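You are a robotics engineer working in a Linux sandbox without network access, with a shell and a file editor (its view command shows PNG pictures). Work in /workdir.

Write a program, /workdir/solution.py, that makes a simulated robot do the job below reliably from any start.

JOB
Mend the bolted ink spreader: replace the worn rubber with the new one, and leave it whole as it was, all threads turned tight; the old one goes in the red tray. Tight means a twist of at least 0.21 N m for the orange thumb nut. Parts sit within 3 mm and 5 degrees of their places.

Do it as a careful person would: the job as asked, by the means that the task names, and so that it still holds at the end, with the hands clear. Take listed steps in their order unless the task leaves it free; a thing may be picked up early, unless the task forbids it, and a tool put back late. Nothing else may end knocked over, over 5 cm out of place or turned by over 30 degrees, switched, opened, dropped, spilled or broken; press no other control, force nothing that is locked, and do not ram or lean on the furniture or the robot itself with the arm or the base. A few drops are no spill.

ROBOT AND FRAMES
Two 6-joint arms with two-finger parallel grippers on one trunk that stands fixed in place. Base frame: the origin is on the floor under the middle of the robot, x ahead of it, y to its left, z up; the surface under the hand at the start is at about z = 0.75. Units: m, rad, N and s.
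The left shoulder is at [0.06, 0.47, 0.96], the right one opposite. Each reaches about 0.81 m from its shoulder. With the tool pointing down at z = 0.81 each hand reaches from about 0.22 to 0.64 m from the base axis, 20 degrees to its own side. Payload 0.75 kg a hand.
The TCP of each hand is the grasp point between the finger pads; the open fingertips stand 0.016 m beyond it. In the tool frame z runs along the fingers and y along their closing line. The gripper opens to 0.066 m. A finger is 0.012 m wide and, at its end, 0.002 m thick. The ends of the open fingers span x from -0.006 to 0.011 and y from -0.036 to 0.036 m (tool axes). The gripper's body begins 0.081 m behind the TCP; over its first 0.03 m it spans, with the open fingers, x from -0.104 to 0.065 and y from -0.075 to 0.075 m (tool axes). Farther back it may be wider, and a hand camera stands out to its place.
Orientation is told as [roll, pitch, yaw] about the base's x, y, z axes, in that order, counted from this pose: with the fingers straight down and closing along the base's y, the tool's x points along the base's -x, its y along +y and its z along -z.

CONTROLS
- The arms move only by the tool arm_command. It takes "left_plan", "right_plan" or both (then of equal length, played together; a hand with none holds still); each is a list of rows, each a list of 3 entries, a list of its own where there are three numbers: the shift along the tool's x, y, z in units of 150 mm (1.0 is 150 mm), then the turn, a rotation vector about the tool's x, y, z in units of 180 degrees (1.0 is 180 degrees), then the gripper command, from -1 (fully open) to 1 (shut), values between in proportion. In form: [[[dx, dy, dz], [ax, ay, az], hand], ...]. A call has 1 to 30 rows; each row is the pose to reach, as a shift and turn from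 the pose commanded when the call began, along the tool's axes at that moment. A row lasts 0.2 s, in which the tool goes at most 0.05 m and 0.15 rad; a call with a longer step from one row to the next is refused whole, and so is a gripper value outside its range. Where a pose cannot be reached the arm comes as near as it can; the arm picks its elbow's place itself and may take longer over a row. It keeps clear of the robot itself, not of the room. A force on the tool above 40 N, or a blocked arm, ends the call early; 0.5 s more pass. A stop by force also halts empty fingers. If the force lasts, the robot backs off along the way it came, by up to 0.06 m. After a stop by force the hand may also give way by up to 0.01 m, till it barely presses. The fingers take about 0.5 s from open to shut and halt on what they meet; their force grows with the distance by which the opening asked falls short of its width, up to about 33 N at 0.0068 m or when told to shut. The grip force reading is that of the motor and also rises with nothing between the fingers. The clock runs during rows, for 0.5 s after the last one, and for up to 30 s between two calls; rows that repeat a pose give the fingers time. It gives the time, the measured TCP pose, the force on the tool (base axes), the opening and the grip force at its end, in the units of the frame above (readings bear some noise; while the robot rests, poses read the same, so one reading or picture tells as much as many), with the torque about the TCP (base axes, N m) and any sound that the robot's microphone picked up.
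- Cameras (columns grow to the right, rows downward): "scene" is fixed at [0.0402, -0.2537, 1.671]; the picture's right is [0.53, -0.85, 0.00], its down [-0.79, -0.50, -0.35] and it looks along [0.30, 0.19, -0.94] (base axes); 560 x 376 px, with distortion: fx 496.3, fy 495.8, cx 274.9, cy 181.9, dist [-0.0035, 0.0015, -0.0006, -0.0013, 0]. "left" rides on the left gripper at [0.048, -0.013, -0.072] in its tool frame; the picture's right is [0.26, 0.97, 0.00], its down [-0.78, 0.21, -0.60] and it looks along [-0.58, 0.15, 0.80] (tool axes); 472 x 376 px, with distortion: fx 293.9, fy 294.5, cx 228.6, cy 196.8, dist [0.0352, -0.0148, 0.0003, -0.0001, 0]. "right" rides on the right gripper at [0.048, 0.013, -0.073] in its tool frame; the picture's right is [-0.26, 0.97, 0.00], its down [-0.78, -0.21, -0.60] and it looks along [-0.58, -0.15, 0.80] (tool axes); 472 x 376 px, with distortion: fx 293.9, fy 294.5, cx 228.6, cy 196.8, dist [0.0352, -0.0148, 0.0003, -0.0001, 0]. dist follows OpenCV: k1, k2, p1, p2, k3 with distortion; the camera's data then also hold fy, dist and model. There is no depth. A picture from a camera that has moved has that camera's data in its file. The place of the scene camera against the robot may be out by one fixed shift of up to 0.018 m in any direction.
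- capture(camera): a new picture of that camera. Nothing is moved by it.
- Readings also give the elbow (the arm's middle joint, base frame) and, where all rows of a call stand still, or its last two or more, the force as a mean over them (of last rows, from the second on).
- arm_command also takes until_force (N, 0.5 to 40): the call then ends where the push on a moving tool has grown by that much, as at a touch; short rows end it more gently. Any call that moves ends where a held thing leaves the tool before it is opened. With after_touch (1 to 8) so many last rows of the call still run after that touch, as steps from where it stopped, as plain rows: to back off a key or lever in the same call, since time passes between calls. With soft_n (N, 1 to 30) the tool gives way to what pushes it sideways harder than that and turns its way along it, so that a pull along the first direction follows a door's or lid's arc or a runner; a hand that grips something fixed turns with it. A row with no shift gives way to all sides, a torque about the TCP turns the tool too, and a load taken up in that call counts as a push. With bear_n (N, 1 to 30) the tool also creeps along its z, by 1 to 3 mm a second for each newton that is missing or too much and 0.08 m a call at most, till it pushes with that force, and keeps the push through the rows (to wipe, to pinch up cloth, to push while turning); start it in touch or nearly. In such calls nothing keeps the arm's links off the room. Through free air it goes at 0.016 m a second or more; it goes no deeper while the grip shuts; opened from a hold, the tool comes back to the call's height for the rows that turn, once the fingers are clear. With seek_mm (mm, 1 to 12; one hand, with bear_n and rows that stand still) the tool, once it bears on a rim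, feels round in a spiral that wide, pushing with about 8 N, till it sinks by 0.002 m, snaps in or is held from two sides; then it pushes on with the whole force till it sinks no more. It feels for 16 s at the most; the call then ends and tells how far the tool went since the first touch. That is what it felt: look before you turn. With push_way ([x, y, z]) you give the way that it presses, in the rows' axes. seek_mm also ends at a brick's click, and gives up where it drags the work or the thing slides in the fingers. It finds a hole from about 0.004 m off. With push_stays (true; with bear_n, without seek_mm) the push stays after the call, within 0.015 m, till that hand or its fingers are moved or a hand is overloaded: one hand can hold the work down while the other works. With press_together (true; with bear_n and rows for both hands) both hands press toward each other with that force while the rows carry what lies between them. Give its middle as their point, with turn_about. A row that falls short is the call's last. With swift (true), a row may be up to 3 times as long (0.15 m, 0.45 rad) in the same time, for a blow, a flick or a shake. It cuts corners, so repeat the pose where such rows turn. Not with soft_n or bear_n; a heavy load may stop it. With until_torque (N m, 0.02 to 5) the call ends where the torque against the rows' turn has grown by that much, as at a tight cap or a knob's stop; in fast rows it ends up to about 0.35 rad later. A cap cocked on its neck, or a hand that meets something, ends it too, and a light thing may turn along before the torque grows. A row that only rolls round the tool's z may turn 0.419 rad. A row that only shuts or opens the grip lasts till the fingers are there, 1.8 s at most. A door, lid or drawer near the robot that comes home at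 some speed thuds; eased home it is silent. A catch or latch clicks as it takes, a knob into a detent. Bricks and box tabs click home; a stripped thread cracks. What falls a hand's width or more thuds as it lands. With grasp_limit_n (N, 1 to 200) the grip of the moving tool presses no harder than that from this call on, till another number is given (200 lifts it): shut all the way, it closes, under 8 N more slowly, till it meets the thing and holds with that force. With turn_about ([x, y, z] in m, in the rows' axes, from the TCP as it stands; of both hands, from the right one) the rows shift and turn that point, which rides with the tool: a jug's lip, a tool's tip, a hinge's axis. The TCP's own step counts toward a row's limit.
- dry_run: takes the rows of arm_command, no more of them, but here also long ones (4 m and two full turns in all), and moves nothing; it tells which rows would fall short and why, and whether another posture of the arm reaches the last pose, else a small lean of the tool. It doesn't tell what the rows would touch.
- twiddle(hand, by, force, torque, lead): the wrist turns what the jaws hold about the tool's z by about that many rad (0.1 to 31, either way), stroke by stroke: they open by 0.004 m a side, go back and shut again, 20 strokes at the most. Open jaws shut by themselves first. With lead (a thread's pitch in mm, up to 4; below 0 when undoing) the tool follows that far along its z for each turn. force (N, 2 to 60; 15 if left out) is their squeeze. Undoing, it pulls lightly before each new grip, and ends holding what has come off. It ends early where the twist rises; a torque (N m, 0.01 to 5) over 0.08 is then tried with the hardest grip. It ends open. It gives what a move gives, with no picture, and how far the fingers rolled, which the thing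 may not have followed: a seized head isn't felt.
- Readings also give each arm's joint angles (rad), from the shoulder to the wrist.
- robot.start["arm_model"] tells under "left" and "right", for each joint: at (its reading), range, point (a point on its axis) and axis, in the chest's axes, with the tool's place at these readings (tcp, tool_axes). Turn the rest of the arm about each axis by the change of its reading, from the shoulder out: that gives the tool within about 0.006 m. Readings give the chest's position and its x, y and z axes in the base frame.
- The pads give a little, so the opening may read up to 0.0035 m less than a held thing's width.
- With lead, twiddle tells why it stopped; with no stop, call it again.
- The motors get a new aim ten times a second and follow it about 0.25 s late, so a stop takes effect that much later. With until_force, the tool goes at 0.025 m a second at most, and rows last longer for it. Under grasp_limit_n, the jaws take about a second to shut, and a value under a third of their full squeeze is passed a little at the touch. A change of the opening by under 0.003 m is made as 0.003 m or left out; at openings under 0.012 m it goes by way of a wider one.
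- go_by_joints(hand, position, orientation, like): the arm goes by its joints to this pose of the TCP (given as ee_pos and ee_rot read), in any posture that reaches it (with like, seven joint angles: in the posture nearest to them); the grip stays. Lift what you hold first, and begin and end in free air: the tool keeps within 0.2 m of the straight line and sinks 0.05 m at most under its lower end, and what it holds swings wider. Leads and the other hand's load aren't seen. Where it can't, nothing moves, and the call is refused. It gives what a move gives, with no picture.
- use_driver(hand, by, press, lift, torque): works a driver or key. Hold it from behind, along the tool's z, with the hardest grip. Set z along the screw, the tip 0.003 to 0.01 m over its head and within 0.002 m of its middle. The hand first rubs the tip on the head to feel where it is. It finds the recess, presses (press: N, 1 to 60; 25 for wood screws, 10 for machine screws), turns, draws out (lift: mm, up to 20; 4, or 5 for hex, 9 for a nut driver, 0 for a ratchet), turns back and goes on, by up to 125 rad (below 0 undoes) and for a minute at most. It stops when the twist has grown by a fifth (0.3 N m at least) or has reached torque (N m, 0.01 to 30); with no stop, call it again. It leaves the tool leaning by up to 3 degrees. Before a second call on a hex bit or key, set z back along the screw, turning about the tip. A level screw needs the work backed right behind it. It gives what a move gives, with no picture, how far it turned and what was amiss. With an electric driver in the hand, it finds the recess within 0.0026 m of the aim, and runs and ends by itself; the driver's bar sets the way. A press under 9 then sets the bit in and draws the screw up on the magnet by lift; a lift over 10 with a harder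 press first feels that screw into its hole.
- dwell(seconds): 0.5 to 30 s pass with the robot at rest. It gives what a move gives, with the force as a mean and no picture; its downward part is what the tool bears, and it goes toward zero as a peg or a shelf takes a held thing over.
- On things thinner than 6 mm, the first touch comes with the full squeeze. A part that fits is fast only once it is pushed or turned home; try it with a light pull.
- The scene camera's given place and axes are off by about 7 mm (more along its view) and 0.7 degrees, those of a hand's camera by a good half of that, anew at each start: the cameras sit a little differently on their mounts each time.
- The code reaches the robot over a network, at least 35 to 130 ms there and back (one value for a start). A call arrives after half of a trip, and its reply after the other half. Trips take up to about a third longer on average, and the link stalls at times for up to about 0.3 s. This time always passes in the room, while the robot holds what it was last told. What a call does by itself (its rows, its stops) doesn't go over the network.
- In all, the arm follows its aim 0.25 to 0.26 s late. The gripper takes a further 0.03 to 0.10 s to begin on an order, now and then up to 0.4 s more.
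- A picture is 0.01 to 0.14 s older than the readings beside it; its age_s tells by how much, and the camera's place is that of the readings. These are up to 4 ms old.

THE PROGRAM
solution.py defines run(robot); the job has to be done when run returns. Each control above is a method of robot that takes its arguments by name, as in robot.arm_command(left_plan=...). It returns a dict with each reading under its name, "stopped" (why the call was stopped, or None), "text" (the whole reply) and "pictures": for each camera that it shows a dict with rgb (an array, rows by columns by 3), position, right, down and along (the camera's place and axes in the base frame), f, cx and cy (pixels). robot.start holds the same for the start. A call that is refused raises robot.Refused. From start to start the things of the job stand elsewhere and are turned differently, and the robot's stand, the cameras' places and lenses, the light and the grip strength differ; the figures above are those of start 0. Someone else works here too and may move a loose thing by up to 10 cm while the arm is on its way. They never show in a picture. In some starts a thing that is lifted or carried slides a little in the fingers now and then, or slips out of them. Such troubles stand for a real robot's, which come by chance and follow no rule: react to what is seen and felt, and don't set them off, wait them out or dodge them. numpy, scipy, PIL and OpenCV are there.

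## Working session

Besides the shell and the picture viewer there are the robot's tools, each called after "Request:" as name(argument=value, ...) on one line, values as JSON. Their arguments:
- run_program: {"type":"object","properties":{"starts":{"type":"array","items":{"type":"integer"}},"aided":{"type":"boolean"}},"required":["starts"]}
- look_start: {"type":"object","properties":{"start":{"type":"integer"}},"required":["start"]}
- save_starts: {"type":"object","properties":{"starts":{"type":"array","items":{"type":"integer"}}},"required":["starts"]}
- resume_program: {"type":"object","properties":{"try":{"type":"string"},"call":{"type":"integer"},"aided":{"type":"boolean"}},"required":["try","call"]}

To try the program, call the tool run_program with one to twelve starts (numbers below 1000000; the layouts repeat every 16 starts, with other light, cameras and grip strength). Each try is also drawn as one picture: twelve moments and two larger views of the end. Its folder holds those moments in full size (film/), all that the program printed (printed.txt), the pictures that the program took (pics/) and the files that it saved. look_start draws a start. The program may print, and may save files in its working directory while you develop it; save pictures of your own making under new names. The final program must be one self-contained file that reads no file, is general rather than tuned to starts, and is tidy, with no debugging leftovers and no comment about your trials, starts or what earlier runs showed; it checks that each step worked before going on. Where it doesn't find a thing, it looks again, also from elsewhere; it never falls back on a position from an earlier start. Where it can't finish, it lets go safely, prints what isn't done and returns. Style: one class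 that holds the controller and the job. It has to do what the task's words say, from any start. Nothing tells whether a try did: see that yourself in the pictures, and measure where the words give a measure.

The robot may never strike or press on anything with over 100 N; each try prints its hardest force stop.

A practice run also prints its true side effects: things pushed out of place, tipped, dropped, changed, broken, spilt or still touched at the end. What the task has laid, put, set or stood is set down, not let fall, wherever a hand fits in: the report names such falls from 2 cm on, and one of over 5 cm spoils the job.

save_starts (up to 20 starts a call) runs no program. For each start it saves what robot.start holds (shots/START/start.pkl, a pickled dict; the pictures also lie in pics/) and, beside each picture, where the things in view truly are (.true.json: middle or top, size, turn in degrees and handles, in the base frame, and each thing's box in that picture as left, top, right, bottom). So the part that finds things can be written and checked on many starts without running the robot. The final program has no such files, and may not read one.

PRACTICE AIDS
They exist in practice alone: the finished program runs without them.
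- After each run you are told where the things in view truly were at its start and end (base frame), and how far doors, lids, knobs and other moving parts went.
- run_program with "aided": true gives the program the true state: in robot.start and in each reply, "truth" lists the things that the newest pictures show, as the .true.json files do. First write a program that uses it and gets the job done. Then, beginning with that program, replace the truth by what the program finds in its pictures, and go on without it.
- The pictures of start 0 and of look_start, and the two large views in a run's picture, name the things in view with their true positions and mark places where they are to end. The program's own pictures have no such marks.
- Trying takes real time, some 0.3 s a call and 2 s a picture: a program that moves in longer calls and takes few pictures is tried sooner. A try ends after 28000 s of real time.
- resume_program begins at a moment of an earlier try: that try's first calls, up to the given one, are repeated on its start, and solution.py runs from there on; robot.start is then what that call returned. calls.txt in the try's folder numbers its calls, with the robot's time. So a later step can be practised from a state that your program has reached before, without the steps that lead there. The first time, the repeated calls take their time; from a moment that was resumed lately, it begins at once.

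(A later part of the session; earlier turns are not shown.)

```bash
cd /workdir; ls -la dev runs; cat dev/p1_geo.py dev/p2_vis.py dev/p3_shapes.py
```

```text
dev:
total 58804
drwxr-xr-x 2 agent agent     4096 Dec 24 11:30 .
drwxr-xr-x 8 agent agent     4096 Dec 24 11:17 ..
-rw-r--r-- 1 agent agent     2163 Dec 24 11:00 base.py
-rw-r--r-- 1 agent agent     4621 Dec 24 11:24 c1_arm.py
-rw-r--r-- 1 agent agent      695 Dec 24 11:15 dv.py
-rw-r--r-- 1 agent agent      749 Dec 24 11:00 e1.py
-rw-r--r-- 1 agent agent      807 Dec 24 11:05 e2.py
-rw-r--r-- 1 agent agent      989 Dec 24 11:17 e3.py
-rw-r--r-- 1 agent agent      635 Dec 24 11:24 e4.py
-rw-r--r-- 1 agent agent      950 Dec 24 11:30 e5.py
-rw-r--r-- 1 agent agent     2995 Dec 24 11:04 fit0.py
-rw-r--r-- 1 agent agent 60091497 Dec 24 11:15 fits3.pkl
-rw-r--r-- 1 agent agent     1134 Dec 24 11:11 kin.py
-rw-r--r-- 1 agent agent     1418 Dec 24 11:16 mounts3.pkl
-rw-r--r-- 1 agent agent     1517 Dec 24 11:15 p1_geo.py
-rw-r--r-- 1 agent agent     8810 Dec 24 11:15 p2_vis.py
-rw-r--r-- 1 agent agent     1162 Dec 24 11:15 p3_shapes.py
-rw-r--r-- 1 agent agent     2386 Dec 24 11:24 p4_kin.py
-rw-r--r-- 1 agent agent      905 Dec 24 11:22 plot.py
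-rw-r--r-- 1 agent agent      660 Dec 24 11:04 t1.py
-rw-r--r-- 1 agent agent      678 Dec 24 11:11 t2.py
-rw-r--r-- 1 agent agent     1520 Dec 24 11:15 t3.py
-rw-r--r-- 1 agent agent     2036 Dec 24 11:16 t4.py
-rw-r--r-- 1 agent agent     2634 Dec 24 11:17 t5.py
-rw-r--r-- 1 agent agent     1038 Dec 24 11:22 t6.py
-rw-r--r-- 1 agent agent     1097 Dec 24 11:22 t6b.py
-rw-r--r-- 1 agent agent      554 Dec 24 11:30 t7.py
-rw-r--r-- 1 agent agent     1613 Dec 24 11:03 tools.py

runs:
total 48
drwxr-xr-x 12 agent agent 4096 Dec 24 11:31 .
drwxr-xr-x  8 agent agent 4096 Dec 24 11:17 ..
drwxr-xr-x  4 agent agent 4096 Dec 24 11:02 002_start0
drwxr-xr-x  4 agent agent 4096 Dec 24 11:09 003_start10
drwxr-xr-x  4 agent agent 4096 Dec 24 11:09 003_start3
drwxr-xr-x  4 agent agent 4096 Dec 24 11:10 003_start4
drwxr-xr-x  4 agent agent 4096 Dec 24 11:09 003_start7
drwxr-xr-x  4 agent agent 4096 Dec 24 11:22 004_start14
drwxr-xr-x  4 agent agent 4096 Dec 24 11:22 004_start7
drwxr-xr-x  4 agent agent 4096 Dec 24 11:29 005_start14
drwxr-xr-x  4 agent agent 4096 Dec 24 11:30 005_start7
drwxr-xr-x  4 agent agent 4096 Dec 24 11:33 006_start7
from types import SimpleNamespace

import cv2
import numpy as np
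from scipy.spatial.transform import Rotation

MM = 0.001


# ---------------------------------------------------------------- geometry

def turn(vector):
    """Rotation matrix of a rotation vector."""
    return cv2.Rodrigues(np.array(vector, float))[0]


def turn_vector(matrix):
    """Rotation vector of a rotation matrix."""
    return Rotation.from_matrix(matrix).as_rotvec()


def pose(axes, place=(0, 0, 0)):
    result = np.eye(4)
    result[:3, :3] = axes
    result[:3, 3] = place
    return result


def shift(x=0.0, y=0.0, z=0.0):
    return pose(np.eye(3), (x, y, z))


def spin(x=0.0, y=0.0, z=0.0):
    return pose(turn((x, y, z)))


def inverse(frame):
    return pose(frame[:3, :3].T, -frame[:3, :3].T @ frame[:3, 3])


def carry(frame, points):
    return np.asarray(points, float) @ frame[:3, :3].T + frame[:3, 3]


def gap(start, end):
    """Shift and turn from one pose to another, along the axes of the first."""
    step = inverse(start) @ end
    return np.r_[step[:3, 3], turn_vector(step[:3, :3])]


def nudged(frame, step):
    return frame @ pose(turn(step[3:]), step[:3])


def unit(vectors):
    vectors = np.asarray(vectors, float)
    return vectors / np.maximum(np.linalg.norm(vectors, axis=-1, keepdims=True), 1e-12)


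def length(vector):
    return float(np.linalg.norm(vector))


def heading(frame):
    """Direction of a frame's x axis, seen from above."""
    return float(np.arctan2(frame[1, 0], frame[0, 0]))


# ---------------------------------------------------------------- pictures

def make_view(picture):
    """A picture with its lens, its given place and its colour gradients."""
    rgb = np.asarray(picture["rgb"], np.float32)[..., :3]
    smooth = cv2.GaussianBlur(rgb, (0, 0), 0.8)
    axes = np.array([picture["right"], picture["down"], picture["along"]], float).T
    return SimpleNamespace(
        smooth=smooth,
        slope_u=cv2.Sobel(smooth, cv2.CV_32F, 1, 0, scale=0.125),
        slope_v=cv2.Sobel(smooth, cv2.CV_32F, 0, 1, scale=0.125),
        level=cv2.GaussianBlur(rgb.mean(2), (0, 0), 2.0) + 0.25 * float(rgb.mean()),
        focal=np.array([picture["f"], picture.get("fy", picture["f"])], float),
        middle=np.array([picture["cx"], picture["cy"]], float),
        dist=np.array(picture.get("dist", np.zeros(5)), float),
        size=np.array(rgb.shape[1::-1]),
        camera=pose(Rotation.from_matrix(axes).as_matrix(), picture["position"]),
        covered=np.zeros(rgb.shape[:2], np.uint8))


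def project(view, points):
    """Pixels of points that are given in the camera's frame."""
    flat = np.clip(points[..., :2] / np.maximum(points[..., 2:], 1e-3), -1.4, 1.4)
    x, y = flat[..., 0], flat[..., 1]
    k1, k2, p1, p2, k3 = view.dist[:5]
    rr = x * x + y * y
    radial = 1 + rr * (k1 + rr * (k2 + rr * k3))
    bent = np.stack([x * radial + 2 * p1 * x * y + p2 * (rr + 2 * x * x),
                     y * radial + 2 * p2 * x * y + p1 * (rr + 2 * y * y)], -1)
    return bent * view.focal + view.middle


def rays(view, pixels):
    """Directions of pixels in the camera's frame, scaled to depth one."""
    matrix = np.array([[view.focal[0], 0, view.middle[0]], [0, view.focal[1], view.middle[1]], [0, 0, 1]])
    flat = cv2.undistortPoints(np.asarray(pixels, float).reshape(-1, 1, 2), matrix, view.dist)[:, 0]
    return np.c_[flat, np.ones(len(flat))]


def in_open_view(view, pixels, border=3):
    """Which pixels lie in the picture and are not covered by the hand or what it holds."""
    inside = ((pixels >= border) & (pixels <= view.size - 1 - border)).all(-1)
    index = np.clip(np.rint(pixels).astype(int), 0, view.size - 1)
    return inside & (view.covered[index[..., 1], index[..., 0]] == 0)


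def sample(image, pixels):
    pixels = np.asarray(pixels, np.float32)
    return cv2.remap(image, pixels[..., 0], pixels[..., 1], cv2.INTER_CUBIC, borderMode=cv2.BORDER_REPLICATE)


def blocked(points, eye, boxes):
    """Which points are hidden from the eye by one of the boxes (x0, x1, y0, y1, z0, z1)."""
    way = eye - points
    way[np.abs(way) < 1e-9] = 1e-9
    hidden = np.zeros(len(points), bool)
    for box in boxes:
        first = (box[0::2] + 0.2 * MM - points) / way
        second = (box[1::2] - 0.2 * MM - points) / way
        enter, leave = np.minimum(first, second).max(1), np.maximum(first, second).min(1)
        hidden |= (enter < leave) & (leave > 0) & (enter < 1)
    return hidden


def outline(view, shape, place):
    """A shape's unhidden edge points at a place in the camera's frame: points, pixels, normals."""
    edges = shape.edges[~blocked(shape.edges[:, :3], inverse(place)[:3, 3], shape.boxes)]
    pixels = project(view, carry(place, edges[:, :3]))
    along = unit(project(view, carry(place, edges[:, :3] + 0.1 * MM * edges[:, 3:6])) - pixels)
    return edges, pixels, np.c_[-along[:, 1], along[:, 0]]


def edge_peaks(view, pixels, normals, reach):
    """Offsets along each normal, and how clear an edge lies at each of them (0 to 1)."""
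    offsets = np.arange(-reach - 1, reach + 1.01, 0.5)
    along = np.c_[normals[:, 1], -normals[:, 0]]
    spots = pixels[:, None] + offsets[None, :, None] * normals[:, None]
    slope_u, slope_v = (sum(sample(image, spots + side * along[:, None]) for side in (-1.2, 0, 1.2)) / 3
                        for image in (view.slope_u, view.slope_v))
    across = np.linalg.norm(slope_u * normals[:, 0, None, None] + slope_v * normals[:, 1, None, None], axis=2)
    skew = np.linalg.norm(slope_u * along[:, 0, None, None] + slope_v * along[:, 1, None, None], axis=2)
    before, here, after = across[:, :-2], across[:, 1:-1], across[:, 2:]
    clear = (across - 1.5 * skew)[:, 1:-1] / sample(view.level, spots[:, 1:-1])
    clear = np.clip((clear - 0.012) / 0.05, 0, 1) ** 0.5 * ((here > before) & (here >= after))
    fine = 0.25 * (after - before) / np.maximum(2 * here - before - after, 1e-6)
    return offsets[1:-1] + np.clip(fine, -0.25, 0.25), clear


def refine(view, shape, place, expected, firmness, reaches=(6, 4, 3, 2, 1.5)):
    """Lay a shape's edges on the picture's; `firmness` weighs the pull toward the expected place."""
    for reach in reaches:
        edges, pixels, normals = outline(view, shape, place)
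        seen = in_open_view(view, pixels)
        if seen.sum() < 12:
            return SimpleNamespace(place=place, match=0.0, count=0.0, firmness=firmness)
        edges, pixels, normals = edges[seen], pixels[seen], normals[seen]
        offsets, clear = edge_peaks(view, pixels, normals, reach)
        effect = np.stack([((project(view, carry(nudged(place, 1e-5 * axis), edges[:, :3])) - pixels)
                            * normals).sum(1) / 1e-5 for axis in np.eye(6)], 1)
        away, step, rows = gap(expected, place), np.zeros(6), np.arange(len(edges))
        for spread in np.array([0.7, 0.5, 0.35, 0.3]) * reach:
            miss = offsets - (effect @ step)[:, None]
            liking = clear * np.exp(-0.5 * (miss / spread) ** 2)
            best = liking.argmax(1)
            weight = liking[rows, best] * edges[:, 6]
            known = effect.T @ (effect * weight[:, None]) / (0.6 + 0.15 * reach) ** 2
            pull = effect.T @ (weight * offsets[rows, best]) / (0.6 + 0.15 * reach) ** 2
            step = np.linalg.solve(known + firmness, pull - firmness @ away)
        place = nudged(place, step)
    hits = (clear * np.exp(-0.5 * (miss / 0.8) ** 2)).max(1) * edges[:, 6]
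    return SimpleNamespace(place=place, match=hits.sum() / edges[:, 6].sum(), count=hits.sum(),
                           firmness=known + firmness)


def edge_maps(view):
    """Half-size maps of how clear an edge is, for each of twelve directions of its normal."""
    if not hasattr(view, "maps"):
        maps = []
        for angle in np.arange(12) * np.pi / 12:
            c, s = np.float32(np.cos(angle)), np.float32(np.sin(angle))
            across = np.linalg.norm(view.slope_u * c + view.slope_v * s, axis=2)
            skew = np.linalg.norm(view.slope_v * c - view.slope_u * s, axis=2)
            clear = np.clip(((across - 1.5 * skew) / view.level - 0.012) / 0.06, 0, 1)
            clear = cv2.GaussianBlur(cv2.dilate(clear, np.ones((3, 3))), (0, 0), 1.2)
            clear[view.covered > 0] = 0.25
            maps.append(cv2.copyMakeBorder(clear[::2, ::2], 1, 1, 1, 1, cv2.BORDER_CONSTANT, value=0.25))
        view.maps = np.array(maps)
    return view.maps


def search(view, shape, guesses, span, keep=5):
    """Slide each guessed place over the picture by up to `span` pixels; the best few that differ."""
    maps = edge_maps(view)
    steps = np.arange(-(span // 2), span // 2 + 1)
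    found = []
    for place in guesses:
        edges, pixels, normals = outline(view, shape, place)
        near = ((pixels > -span) & (pixels < view.size + span)).all(1)
        if near.sum() < 12:
            continue
        weight, pixels, normals = edges[near, 6], pixels[near], normals[near]
        layer = np.rint(np.arctan2(normals[:, 1], normals[:, 0]) * 12 / np.pi).astype(int) % 12
        base = np.rint(pixels / 2).astype(int) + 1
        columns = np.clip(base[:, :1] + steps, 0, maps.shape[2] - 1)
        rows = np.clip(base[:, 1:] + steps, 0, maps.shape[1] - 1)
        score = np.tensordot(weight, maps[layer[:, None, None], rows[:, :, None], columns[:, None, :]] - 0.25, 1)
        centre = np.clip(np.average(pixels, 0, weight), 0, view.size)
        depth = np.median(carry(place, edges[near, :3])[:, 2])
        for _ in range(2):
            row, column = np.unravel_index(score.argmax(), score.shape)
            start, end = rays(view, [centre, centre + 2 * steps[[column, row]]]) * depth
            found.append((score[row, column], shift(*(end - start)) @ place))
            score[max(row - 3, 0):row + 4, max(column - 3, 0):column + 4] = -1e9
    chosen = []
    for _, place in sorted(found, key=lambda item: -item[0]):
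        if all(length(gap(place, other) / ([2.5 * MM] * 3 + [0.05] * 3)) > 1 for other in chosen):
            chosen.append(place)
        if len(chosen) == keep:
            break
    return chosen


def firm(place, angle):
    """Firmness of a belief that holds to about this distance and angle."""
    return np.diag(1.0 / np.r_[np.broadcast_to(place, 3), np.broadcast_to(angle, 3)] ** 2)


# ---------------------------------------------------------------- shapes (sizes in mm)

def line(start, end, step=3.0, weight=1.0):
    """Edge points along a straight edge: place, direction, weight."""
    start, end = np.array(start, float), np.array(end, float)
    count = max(2, int(round(length(end - start) / step)))
    places = start + ((np.arange(count) + 0.5) / count)[:, None] * (end - start)
    return np.c_[places * MM, np.tile(unit(end - start), (count, 1)), np.full(count, weight)]


def ring(x, y, z, radius, count=14, weight=1.0):
    angle = np.arange(count) * 2 * np.pi / count
    places = np.c_[x + radius * np.cos(angle), y + radius * np.sin(angle), np.full(count, z)]
    return np.c_[places * MM, -np.sin(angle), np.cos(angle), np.zeros(count), np.full(count, weight)]


def rim(x0, x1, y0, y1, z, step=3.0, weight=1.0):
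    return np.vstack([line((x0, y, z), (x1, y, z), 0.67 * step, weight) for y in (y0, y1)]
                     + [line((x, y0, z), (x, y1, z), step, weight) for x in (x0, x1)])


def shape_of(edges, boxes=()):
    return SimpleNamespace(edges=np.vstack(edges), boxes=np.array(boxes, float).reshape(-1, 6) * MM)
```

```bash
cd /workdir; cat dev/p4_kin.py dev/c1_arm.py dev/tools.py dev/dv.py dev/t3.py dev/t5.py; head -c 3500 truth.txt
```

```text
# ---------------------------------------------------------------- arm model

DOWNWARD = pose(np.diag([-1.0, 1.0, -1.0]))             # the tool at roll, pitch and yaw zero
SLACK = np.array([2.5, 13.0, 4.5, 2.0, 2.5, 2.0]) * MM  # half the dead band of each joint, rad


def make_arm(start, side):
    """Kinematics and state of one arm."""
    model = start["arm_model"][side]
    used = [i for i, axis in enumerate(model["axis"]) if length(axis) > 0.5]
    chest = pose(Rotation.from_matrix(np.array(start["chest axes"]).T).as_matrix(), start["chest position"])
    return SimpleNamespace(
        side=side, used=used,
        at=np.array(model["at"])[used],
        limits=np.array(model["range"])[used],
        axes=unit(np.array(model["axis"])[used] @ chest[:3, :3].T),
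        points=carry(chest, np.array(model["point"])[used]),
        rest=chest @ pose(Rotation.from_matrix(np.array(model["tool_axes"]).T).as_matrix(), model["tcp"]),
        offsets=np.zeros(6), slack=np.zeros(6), grip=-1.0, mount=None, mount_firmness=None,
        sightings=[], held=None)


def forward(arm, joints):
    """The tool's pose at these joint angles, and its Jacobian in the base frame."""
    frame, axes, points = np.eye(4), [], []
    for axis, point, angle in zip(arm.axes, arm.points, joints - arm.at):
        axes.append(frame[:3, :3] @ axis)
        points.append(frame[:3, :3] @ point + frame[:3, 3])
        rotation = turn(axis * angle)
        frame = frame @ pose(rotation, point - rotation @ point)
    frame = frame @ arm.rest
    return frame, np.vstack([np.cross(axes, frame[:3, 3] - np.array(points)).T, np.array(axes).T])


def base_gap(start, end):
    """Shift and turn from one pose to another, along the base's axes."""
    return np.r_[end[:3, 3] - start[:3, 3], turn_vector(end[:3, :3] @ start[:3, :3].T)]


def solve_joints(arm, target, joints):
    """Joint angles near the given ones that put the tool at the target; None if there are none."""
    joints = joints.copy()
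    for _ in range(40):
        frame, jacobian = forward(arm, joints)
        error = base_gap(frame, target)
        if length(error) < 2e-5:
            return joints
        step = np.linalg.solve(jacobian.T @ jacobian + 1e-5 * np.eye(6), jacobian.T @ error)
        joints += step * min(1.0, 0.4 / np.abs(step).max())
        joints[2] = max(joints[2], arm.limits[2, 0])
    return None


class SpreaderRepair:
    """Arm control, perception and the job itself."""

    def __init__(self, robot):
        self.robot = robot
        self.readings = dict(robot.start)
        self.arms = {side: make_arm(robot.start, side) for side in ("left", "right")}

    # ------------------------------------------------------------ readings

    def call(self, control, **arguments):
        reply = getattr(self.robot, control)(**arguments)
        self.readings.update(reply)
        return reply

    def reading(self, arm, name):
        return np.array(self.readings[f"{arm.side}_{name}"], float)

    def width(self, arm):
        return float(self.reading(arm, "grip_width"))

    def read_pose(self, arm):
        axes = Rotation.from_euler("xyz", self.reading(arm, "ee_rot")).as_matrix()
        return pose(axes @ DOWNWARD[:3, :3], self.reading(arm, "ee_pos"))

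    def joints(self, arm):
        """The joint readings, sharpened by the pose reading."""
        joints = self.reading(arm, "joint angles")[arm.used]
        frame, jacobian = forward(arm, joints)
        weights = 1 / np.repeat([0.2 * MM, 0.6 * MM], 3)
        matrix = np.vstack([jacobian * weights[:, None], np.eye(6) / (0.6 * MM)])
        error = np.r_[base_gap(frame, self.read_pose(arm)) * weights, np.zeros(6)]
        return joints + np.linalg.lstsq(matrix, error, rcond=None)[0]

    def tool(self, arm):
        """Where the tool is, with the joints' offsets allowed for."""
        return forward(arm, self.joints(arm) + arm.offsets)[0]

    # ------------------------------------------------------------ motion

    def command(self, arm, steps, **options):
        """Play steps (shift and turn along the tool's axes) from the pose last commanded."""
        rows = [[(step[:3] / 0.15).tolist(), (step[3:] / np.pi).tolist(), arm.grip] for step in steps]
        return self.call("arm_command", **{f"{arm.side}_plan": rows}, **options)

    def play(self, arm, path, dead=0.0007, **options):
        """Lead the joints through a path, taking up each one's slack the way it goes."""
        start = self.joints(arm)
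        aim = start + arm.slack * SLACK
        origin, slack, last, steps = forward(arm, aim)[0], arm.slack.copy(), start, []
        for joints in path:
            going = np.abs(joints - last) > dead
            slack = np.where(going, 0.9 * np.sign(joints - last), 0.7 * slack if len(path) == 1 else slack)
            last = np.where(going, joints, last)
            steps.append(gap(origin, forward(arm, joints + slack * SLACK)[0]))
        reply = self.command(arm, steps, **options)
        arm.slack = np.clip((path[-1] + slack * SLACK - self.joints(arm)) / SLACK, -1, 1)
        return reply

    def path_to(self, arm, target, stride=0.03):
        """Joint readings along a straight line to the target."""
        joints = self.joints(arm) + arm.offsets
        start = forward(arm, joints)[0]
        way = base_gap(start, target)
        count = int(max(1, np.ceil(length(way[:3]) / stride), np.ceil(length(way[3:]) / 0.11)))
        path = []
        for part in np.arange(1, count + 1) / count:
            between = pose(turn(part * way[3:]) @ start[:3, :3], start[:3, 3] + part * way[:3])
            joints = solve_joints(arm, between, joints)
            path.append(joints - arm.offsets)
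        return path

    def move(self, arm, target, stride=0.03, **options):
        while True:
            path = self.path_to(arm, target, stride)
            reply = self.play(arm, path[:30], **options)
            if len(path) <= 30 or reply["stopped"]:
                return reply

    def settle(self, arm, target, aside=0.5 * MM, height=1.5 * MM, tries=8, mode=0):
        """Creep onto the target, leaving small errors to the light joints."""
        scale = np.array([aside, aside, height, 0.014, 0.014, 0.008])
        for i in range(tries):
            joints = self.joints(arm)
            frame, jacobian = forward(arm, joints + arm.offsets)
            error = base_gap(frame, target) / scale
            LOG.append((mode, i, error * scale))
            if length(error[:2]) < 1 and np.abs(error[2:]).max() < 1:
                return True
            if mode == 0:
                self.command(arm, [0.8 * gap(frame, target)]); arm.slack[:] = 0
                continue
            stiff = np.array([1, 2, 1, 0.5, 0.5, 0.3]) / (0.01 if mode == 1 else 0.04)
            matrix = np.vstack([jacobian / scale[:, None], np.diag(stiff)])
            step = np.linalg.lstsq(matrix, np.r_[error, np.zeros(6)], rcond=None)[0]
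            self.play(arm, [joints + 0.85 * step])
        return False
import pickle, glob, sys
import numpy as np, cv2
sys.path.insert(0,'/workdir/dev')
from base import *
def caps(run):
    log = pickle.load(open(glob.glob(f'/workdir/runs/{run}*/log.pkl')[0],'rb'))
    out=[]; last={}
    for name,res,k in log:
        last={**last,**res}
        if name=='cap':
            p=dict(res['pictures'][k['cam']]); p['rgb']=np.array(p['rgb']); p['cam']=k['cam']; p['tag']=k.get('tag'); p['last']={a:b for a,b in last.items() if a!='pictures'}
            p['T']=pose(np.array([p['right'],p['down'],p['along']]).T,p['position'])
            p['T'][:3,:3]=Rot.from_matrix(p['T'][:3,:3]).as_matrix()
            out.append(p)
    return out
def proj(p,T,P):
    P=np.atleast_2d(P); q=(P-T[:3,3])@T[:3,:3]
    x,y=q[:,0]/q[:,2],q[:,1]/q[:,2]; k1,k2,p1,p2,_=p['dist']; r=x*x+y*y; s=1+k1*r+k2*r*r
    return np.c_[p['f']*(x*s+2*p1*x*y+p2*(r+2*x*x))+p['cx'],p['fy']*(y*s+p1*(r+2*y*y)+2*p2*x*y)+p['cy']]
def boxe(x0,x1,y0,y1,z0,z1):
    c=np.array([[x,y,z] for x in(x0,x1) for y in(y0,y1) for z in(z0,z1)])
    return [(c[i],c[j]) for i in range(8) for j in range(i+1,8) if bin(i^j).count('1')==1]
def draw(p,T,edges,s=3,col=(0,255,255),im=None):
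    if im is None: im=cv2.resize(p['rgb'][...,::-1],None,fx=s,fy=s,interpolation=cv2.INTER_CUBIC)
    for a,b in edges:
        u=proj(p,T,np.linspace(a,b,12)); u=((u+.5)*s-.5)*16
        cv2.polylines(im,[np.clip(u,-1e6,1e6).astype(np.int32)],False,col,1,cv2.LINE_AA,4)
    return im
def grid(p,s=3,gamma=1.0):
    im=cv2.resize(p['rgb'][...,::-1],None,fx=s,fy=s,interpolation=cv2.INTER_CUBIC)
    return (255*(im/255.)**gamma).astype(np.uint8)
import pickle,glob,os
exec(open('/workdir/dev/p1_geo.py').read()); exec(open('/workdir/dev/p3_shapes.py').read()); exec(open('/workdir/dev/p2_vis.py').read())
from tools import caps, grid, rpy
np.set_printoptions(precision=2, suppress=True, linewidth=170)
def dots(view,shape,place,s=2,gamma=.7,im=None,col=(0,255,0)):
    if im is None: im=(255*(np.clip(cv2.resize(view.smooth[...,::-1],None,fx=s,fy=s,interpolation=cv2.INTER_CUBIC),0,255)/255.)**gamma).astype(np.uint8)
    e,px,n=outline(view,shape,place); ok=in_open_view(view,px)
    for u,o in zip(px,ok): cv2.circle(im,tuple(int(k) for k in np.clip(((u+.5)*s-.5)*16,-1e6,1e6)),13,col if o else (255,0,255),-1,cv2.LINE_AA,4)
    return im
from dv import *
import time
A=shape_of([rim(-12,12,-70,70,44),line((-34,-70,34),(-34,70,34)),line((-34,-70,34),(-12,-70,34),2),line((-34,70,34),(-12,70,34),2),ring(0,48,44,3.5),ring(0,-48,44,3.5),ring(0,0,60,3.2,weight=2),line((12,70,25),(36,70,25),2),line((12,-70,25),(36,-70,25),2)],[(-12,12,-70,70,34,44),(-34,12,-70,70,25,34),(-14,14,-14,14,44,59.9)])
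out={}
for st,S in ((7,(.455,.04)),(10,(.455,-.16)),(3,(.355,.04)),(4,(.405,-.01))):
    J=shift(*S,.75); print('start',st)
    for i,p in enumerate(caps(f'003_start{st}')):
        if p['tag']=='open': continue
        v=make_view(p); m=np.zeros((376,472),np.uint8)
        cv2.fillPoly(m,[np.array([[0,215],[125,145],[158,188],[110,376],[0,376]]),np.array([[305,105],[472,120],[472,376],[420,376],[305,150]])],1)
        v.covered=m if p['cam']=='right' else m[:,::-1].copy()
        X0=inverse(v.camera)@J; t=time.time()
        if p['tag']=='roll' or i==6:
            G=[X0@shift(0,0,dz)@spin(z=a) for a in np.radians([-6,-3,0,3,6]) for dz in (-.012,0,.012)]
            R=max([refine(v,A,g,X0,firm(.015,.06)) for g in search(v,A,G,50)],key=lambda r:r.count)
        else: R=refine(v,A,inverse(v.camera)@Jr,X0,firm(.015,.06))
        Jr=v.camera@R.place; h=p['cam']
        out[st,i]=(R.place,p)
        print(i,p['tag'],'m %.2f n %d'%(R.match,R.count),(carry(Jr,[0,0,.044])-carry(J,[0,0,.044]))*1000,np.degrees(turn_vector(Jr[:3,:3])),np.array(p['last'][h+'_ee_pos'])*1000) if (st in(7,3) or p['tag']=='roll') else 0
pickle.dump(out,open('fits3.pkl','wb'))
from dv import *
from scipy.optimize import least_squares
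mounts=pickle.load(open('mounts3.pkl','rb'))
def fingers(w,g):
    xa,xb,th,sf,sx,sy,yo,si,zb=g; E=[]
    for s in (1,-1):
        y=w/2*1000+yo
        for (a,b),c in zip((((xa,s*y,16),(xb,s*y,16)),((xb,s*y,16+zb),(xb-sf*45,s*(y+si*45),-29)),((xa,s*(y+th),16),(xa+sx*24,s*(y+th+sy*24),-8))),(8,16,14)):
            E.append(line(a,b,length(np.subtract(a,b))/c))
    return shape_of(E)
g=np.array([7,-4,0,.15,.24,.33,.5,.04,0]); sts=[7,10,3,4]; V={};X={}
for st in sts:
    C=[p for p in caps(f'003_start{st}') if p['tag']=='open']; V[st]=[(make_view(p),p['last'][p['cam']+'_grip_width']) for p in C[:4]]
    v,w=V[st][0]; X0=inverse(mounts[st][0]); S=fingers(w,g)
    r=max([refine(v,S,q,X0,firm(.006,.005)) for q in search(v,S,[shift(z=d)@X0 for d in(-.006,0,.006)],40)],key=lambda r:r.count); X[st]=r.place; print(st,r.match)
for it,reach in enumerate((7,5,4,3,2,2)):
    D=[]
    for st in sts:
        for v,w in V[st]:
            e,px,n=outline(v,fingers(w,g),X[st]); o,c=edge_peaks(v,px,n,reach); b=(c*np.exp(-.5*(o/reach)**2)).argmax(1); i=np.arange(len(b))
            ok=in_open_view(v,px)&(c[i,b]>.5); D.append((st,v,w,ok,px+o[i,b][:,None]*n,n))
    def res(x):
        r=[]
        for st,v,w,ok,q,n in D:
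            k=sts.index(st); e=fingers(w,x[:9]).edges
            r.append(((project(v,carry(nudged(X[st],x[9+6*k:15+6*k]),e[:,:3]))-q)*n).sum(1)[ok]/.4)
        for k,st in enumerate(sts):
            Mk=inverse(nudged(X[st],x[9+6*k:15+6*k])); r.append(gap(mounts[st][0],Mk)[3:]/.005)
            r.append((Mk[:2,3]-mounts[st][1][:2,3])/.0003)
        r.append([x[8]*10])
        return np.concatenate(r)
    R=least_squares(res,np.r_[g,np.zeros(24)],loss='soft_l1',x_scale=np.r_[[1,1,1,.02,.02,.02,1,.02,1],([.001]*3+[.01]*3)*4]); g=R.x[:9]
    for k,st in enumerate(sts): X[st]=nudged(X[st],R.x[9+6*k:15+6*k])
    print(np.round(g,3).tolist(),np.median(abs(R.fun))*.4)
for st in sts: print(st,inverse(X[st])[:3,3]*1000,mounts[st][1][:3,3]*1000,np.degrees(gap(mounts[st][0],inverse(X[st]))[3:]),np.degrees(gap(mounts[st][0],mounts[st][1])[3:]))
for st in range(16):
    d=pickle.load(open(f'../shots/{st}/start.pkl','rb')); o=[]
    for h in ('left','right'):
        v=make_view(d['pictures'][h]); X0=inverse(v.camera)@pose(rpy(d[h+'_ee_rot']),d[h+'_ee_pos']); S=fingers(d[h+'_grip_width'],g)
        r=max([refine(v,S,q,X0,firm(.004,.005)) for q in search(v,S,[shift(z=d)@X0 for d in(-.006,0,.006)],40)],key=lambda r:r.count)
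        o+=[round(r.match,2),(inverse(r.place)[:3,3]-inverse(X0)[:3,3])*1000,np.degrees(gap(X0,r.place)[3:])]
    print(st,*o)
== 0 [0.3498, 0.0374, 0.9763] [0.405, -0.2755, 1.0061] [ 0.0402 -0.2537  1.671 ] [-0.0002, -0.0001, 0.9598]
   new rubber [0.386, 0.071, 0.768] [0.14, 0.046, 0.009] 19.0 5 [0.759, 0.777]
   clamp bar [0.405, -0.11, 0.789] [0.14, 0.024, 0.01] -90.0 0 [0.784, 0.794]
   orange thumb nut [0.405, -0.11, 0.802] [0.028, 0.028, 0.016] -90.0 0 [0.794, 0.81]
   worn rubber [0.394, -0.11, 0.779] [0.14, 0.046, 0.009] -90.0 0 [0.775, 0.784]
   spares board [0.387, 0.143, 0.758] [0.24, 0.2, 0.017] -95.0 0 [0.75, 0.767]
   red tray [0.395, -0.35, 0.764] [0.12, 0.19, 0.028] -100.0 0 [0.75, 0.778]
   spreader handle [0.436, -0.11, 0.783] [0.14, 0.09, 0.041] -90.0 0 [0.763, 0.804]
   spreader jig [0.425, -0.11, 0.762] [0.2, 0.14, 0.025] -90.0 0 [0.75, 0.775]
   spreader leaflet [0.612, -0.134, 0.883] [0.42, 0.193, 0.265] -90.0 0 [0.75, 1.015]
   rubber band [0.458, -0.531, 0.751] [0.046, 0.025, 0.002] -90.0 0 [0.75, 0.752]
   jar lid [0.564, -0.576, 0.813] [0.057, 0.057, 0.016] -90.0 0 [0.805, 0.821]
   pigment jar [0.564, -0.576, 0.784] [0.056, 0.056, 0.068] -90.0 0 [0.75, 0.818]
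== 1 [0.3515, 0.2246, 1.0298] [0.2842, -0.052, 1.046] [-0.0326  0.6665  1.859 ] [0.0002, 0.0002, 0.9599]
   new rubber [0.403, 0.328, 0.768] [0.14, 0.046, 0.009] -170.0 8 [0.759, 0.777]
   clamp bar [0.405, 0.04, 0.789] [0.14, 0.024, 0.01] -90.0 0 [0.784, 0.794]
   orange thumb nut [0.405, 0.04, 0.802] [0.028, 0.028, 0.016] -90.0 0 [0.794, 0.81]
   worn rubber [0.394, 0.04, 0.779] [0.14, 0.046, 0.009] -90.0 0 [0.775, 0.784]
   spares board [0.379, 0.325, 0.758] [0.24, 0.2, 0.017] -90.0 0 [0.75, 0.767]
   spreader handle [0.436, 0.04, 0.783] [0.14, 0.09, 0.041] -90.0 0 [0.763, 0.804]
   red tray [0.385, -0.17, 0.764] [0.12, 0.19, 0.028] -94.0 0 [0.75, 0.778]
   spreader jig [0.425, 0.04, 0.762] [0.2, 0.14, 0.025] -90.0 0 [0.75, 0.775]
   spreader leaflet [0.617, 0.011, 0.883] [0.42, 0.193, 0.265] -91.0 0 [0.75, 1.015]
== 2 [0.3792, 0.1727, 0.9778] [0.329, -0.1273, 1.0104] [-0.1907  0.5336  1.4959] [0.0001, -0.0, 0.9602]
   new rubber [0.263, 0.303, 0.77] [0.14, 0.046, 0.009] 101.0 5 [0.759, 0.782]
   clamp bar [0.355, -0.01, 0.789] [0.14, 0.024, 0.01] -90.0 0 [0.784, 0.794]
   orange thumb nut [0.355, -0.01, 0.802] [0.028, 0.028, 0.016] -90.0 0 [0.794, 0.81]
   worn rubber [0.344, -0.01, 0.779] [0.14, 0.046, 0.009] -90.0 0 [0.775, 0.784]
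   spares board [0.346, 0.233, 0.758] [0.24, 0.2, 0.017] -91.0 0 [0.75, 0.767]
   red tray [0.352, -0.236, 0.764] [0.12, 0.19, 0.028] -86.0 0 [0.75, 0.778]
   spreader handle [0.386, -0.01, 0.783] [0.14, 0.09, 0.041] -90.0 0 [0.763, 0.804]
   spreader jig [0.375, -0.01, 0.762] [0.2, 0.14, 0.025] -90.0 0 [0.75, 0.775]
   spreader leaflet [0.566, -0.042, 0.883] [0.42, 0.193, 0.265] -91.0 0 [0.75, 1.015]
   rubber band [0.409, -0.431, 0.751] [0.046, 0.025, 0.002] -90.0 0 [0.75, 0.752]
   jar lid [0.514, -0.476, 0.813] [0.057, 0.057, 0.016] -90.0 0 [0.805, 0.821]
== 3 [0.3764, 0.2844, 1.0236] [0.3414, -0.0875, 0.9776] [-0.1761 -0.3786  1.4666] [-0.0001, -0.0001, 0.9599]
   new rubber [0.293, 0.338, 0.769] [0.14, 0.046, 0.009] -47.0 5 [0.759, 0.779]
   clamp bar [0.355, 0.04, 0.789] [0.14, 0.024, 0.01] -90.0 0 [0.784, 0.794]
   orange thumb nut [0.355, 0.04, 0.802] [0.028, 0.028, 0.016] -90.0 0 [0.794, 0.81]
   worn rubber [0.344, 0.04, 0.779] [0.14, 0.046, 0.009] -90.0 0 [0.775, 0.784]
   red tray [0.35, -0.154, 0.764] [0.12, 0.19, 0.028] -82.0 0 [0.75, 0.778]
   spreader handle [0.386, 0.04, 0.783] [0.14, 0.09, 0.041] -90.0 0 [0.763, 0.804]
   spre
```

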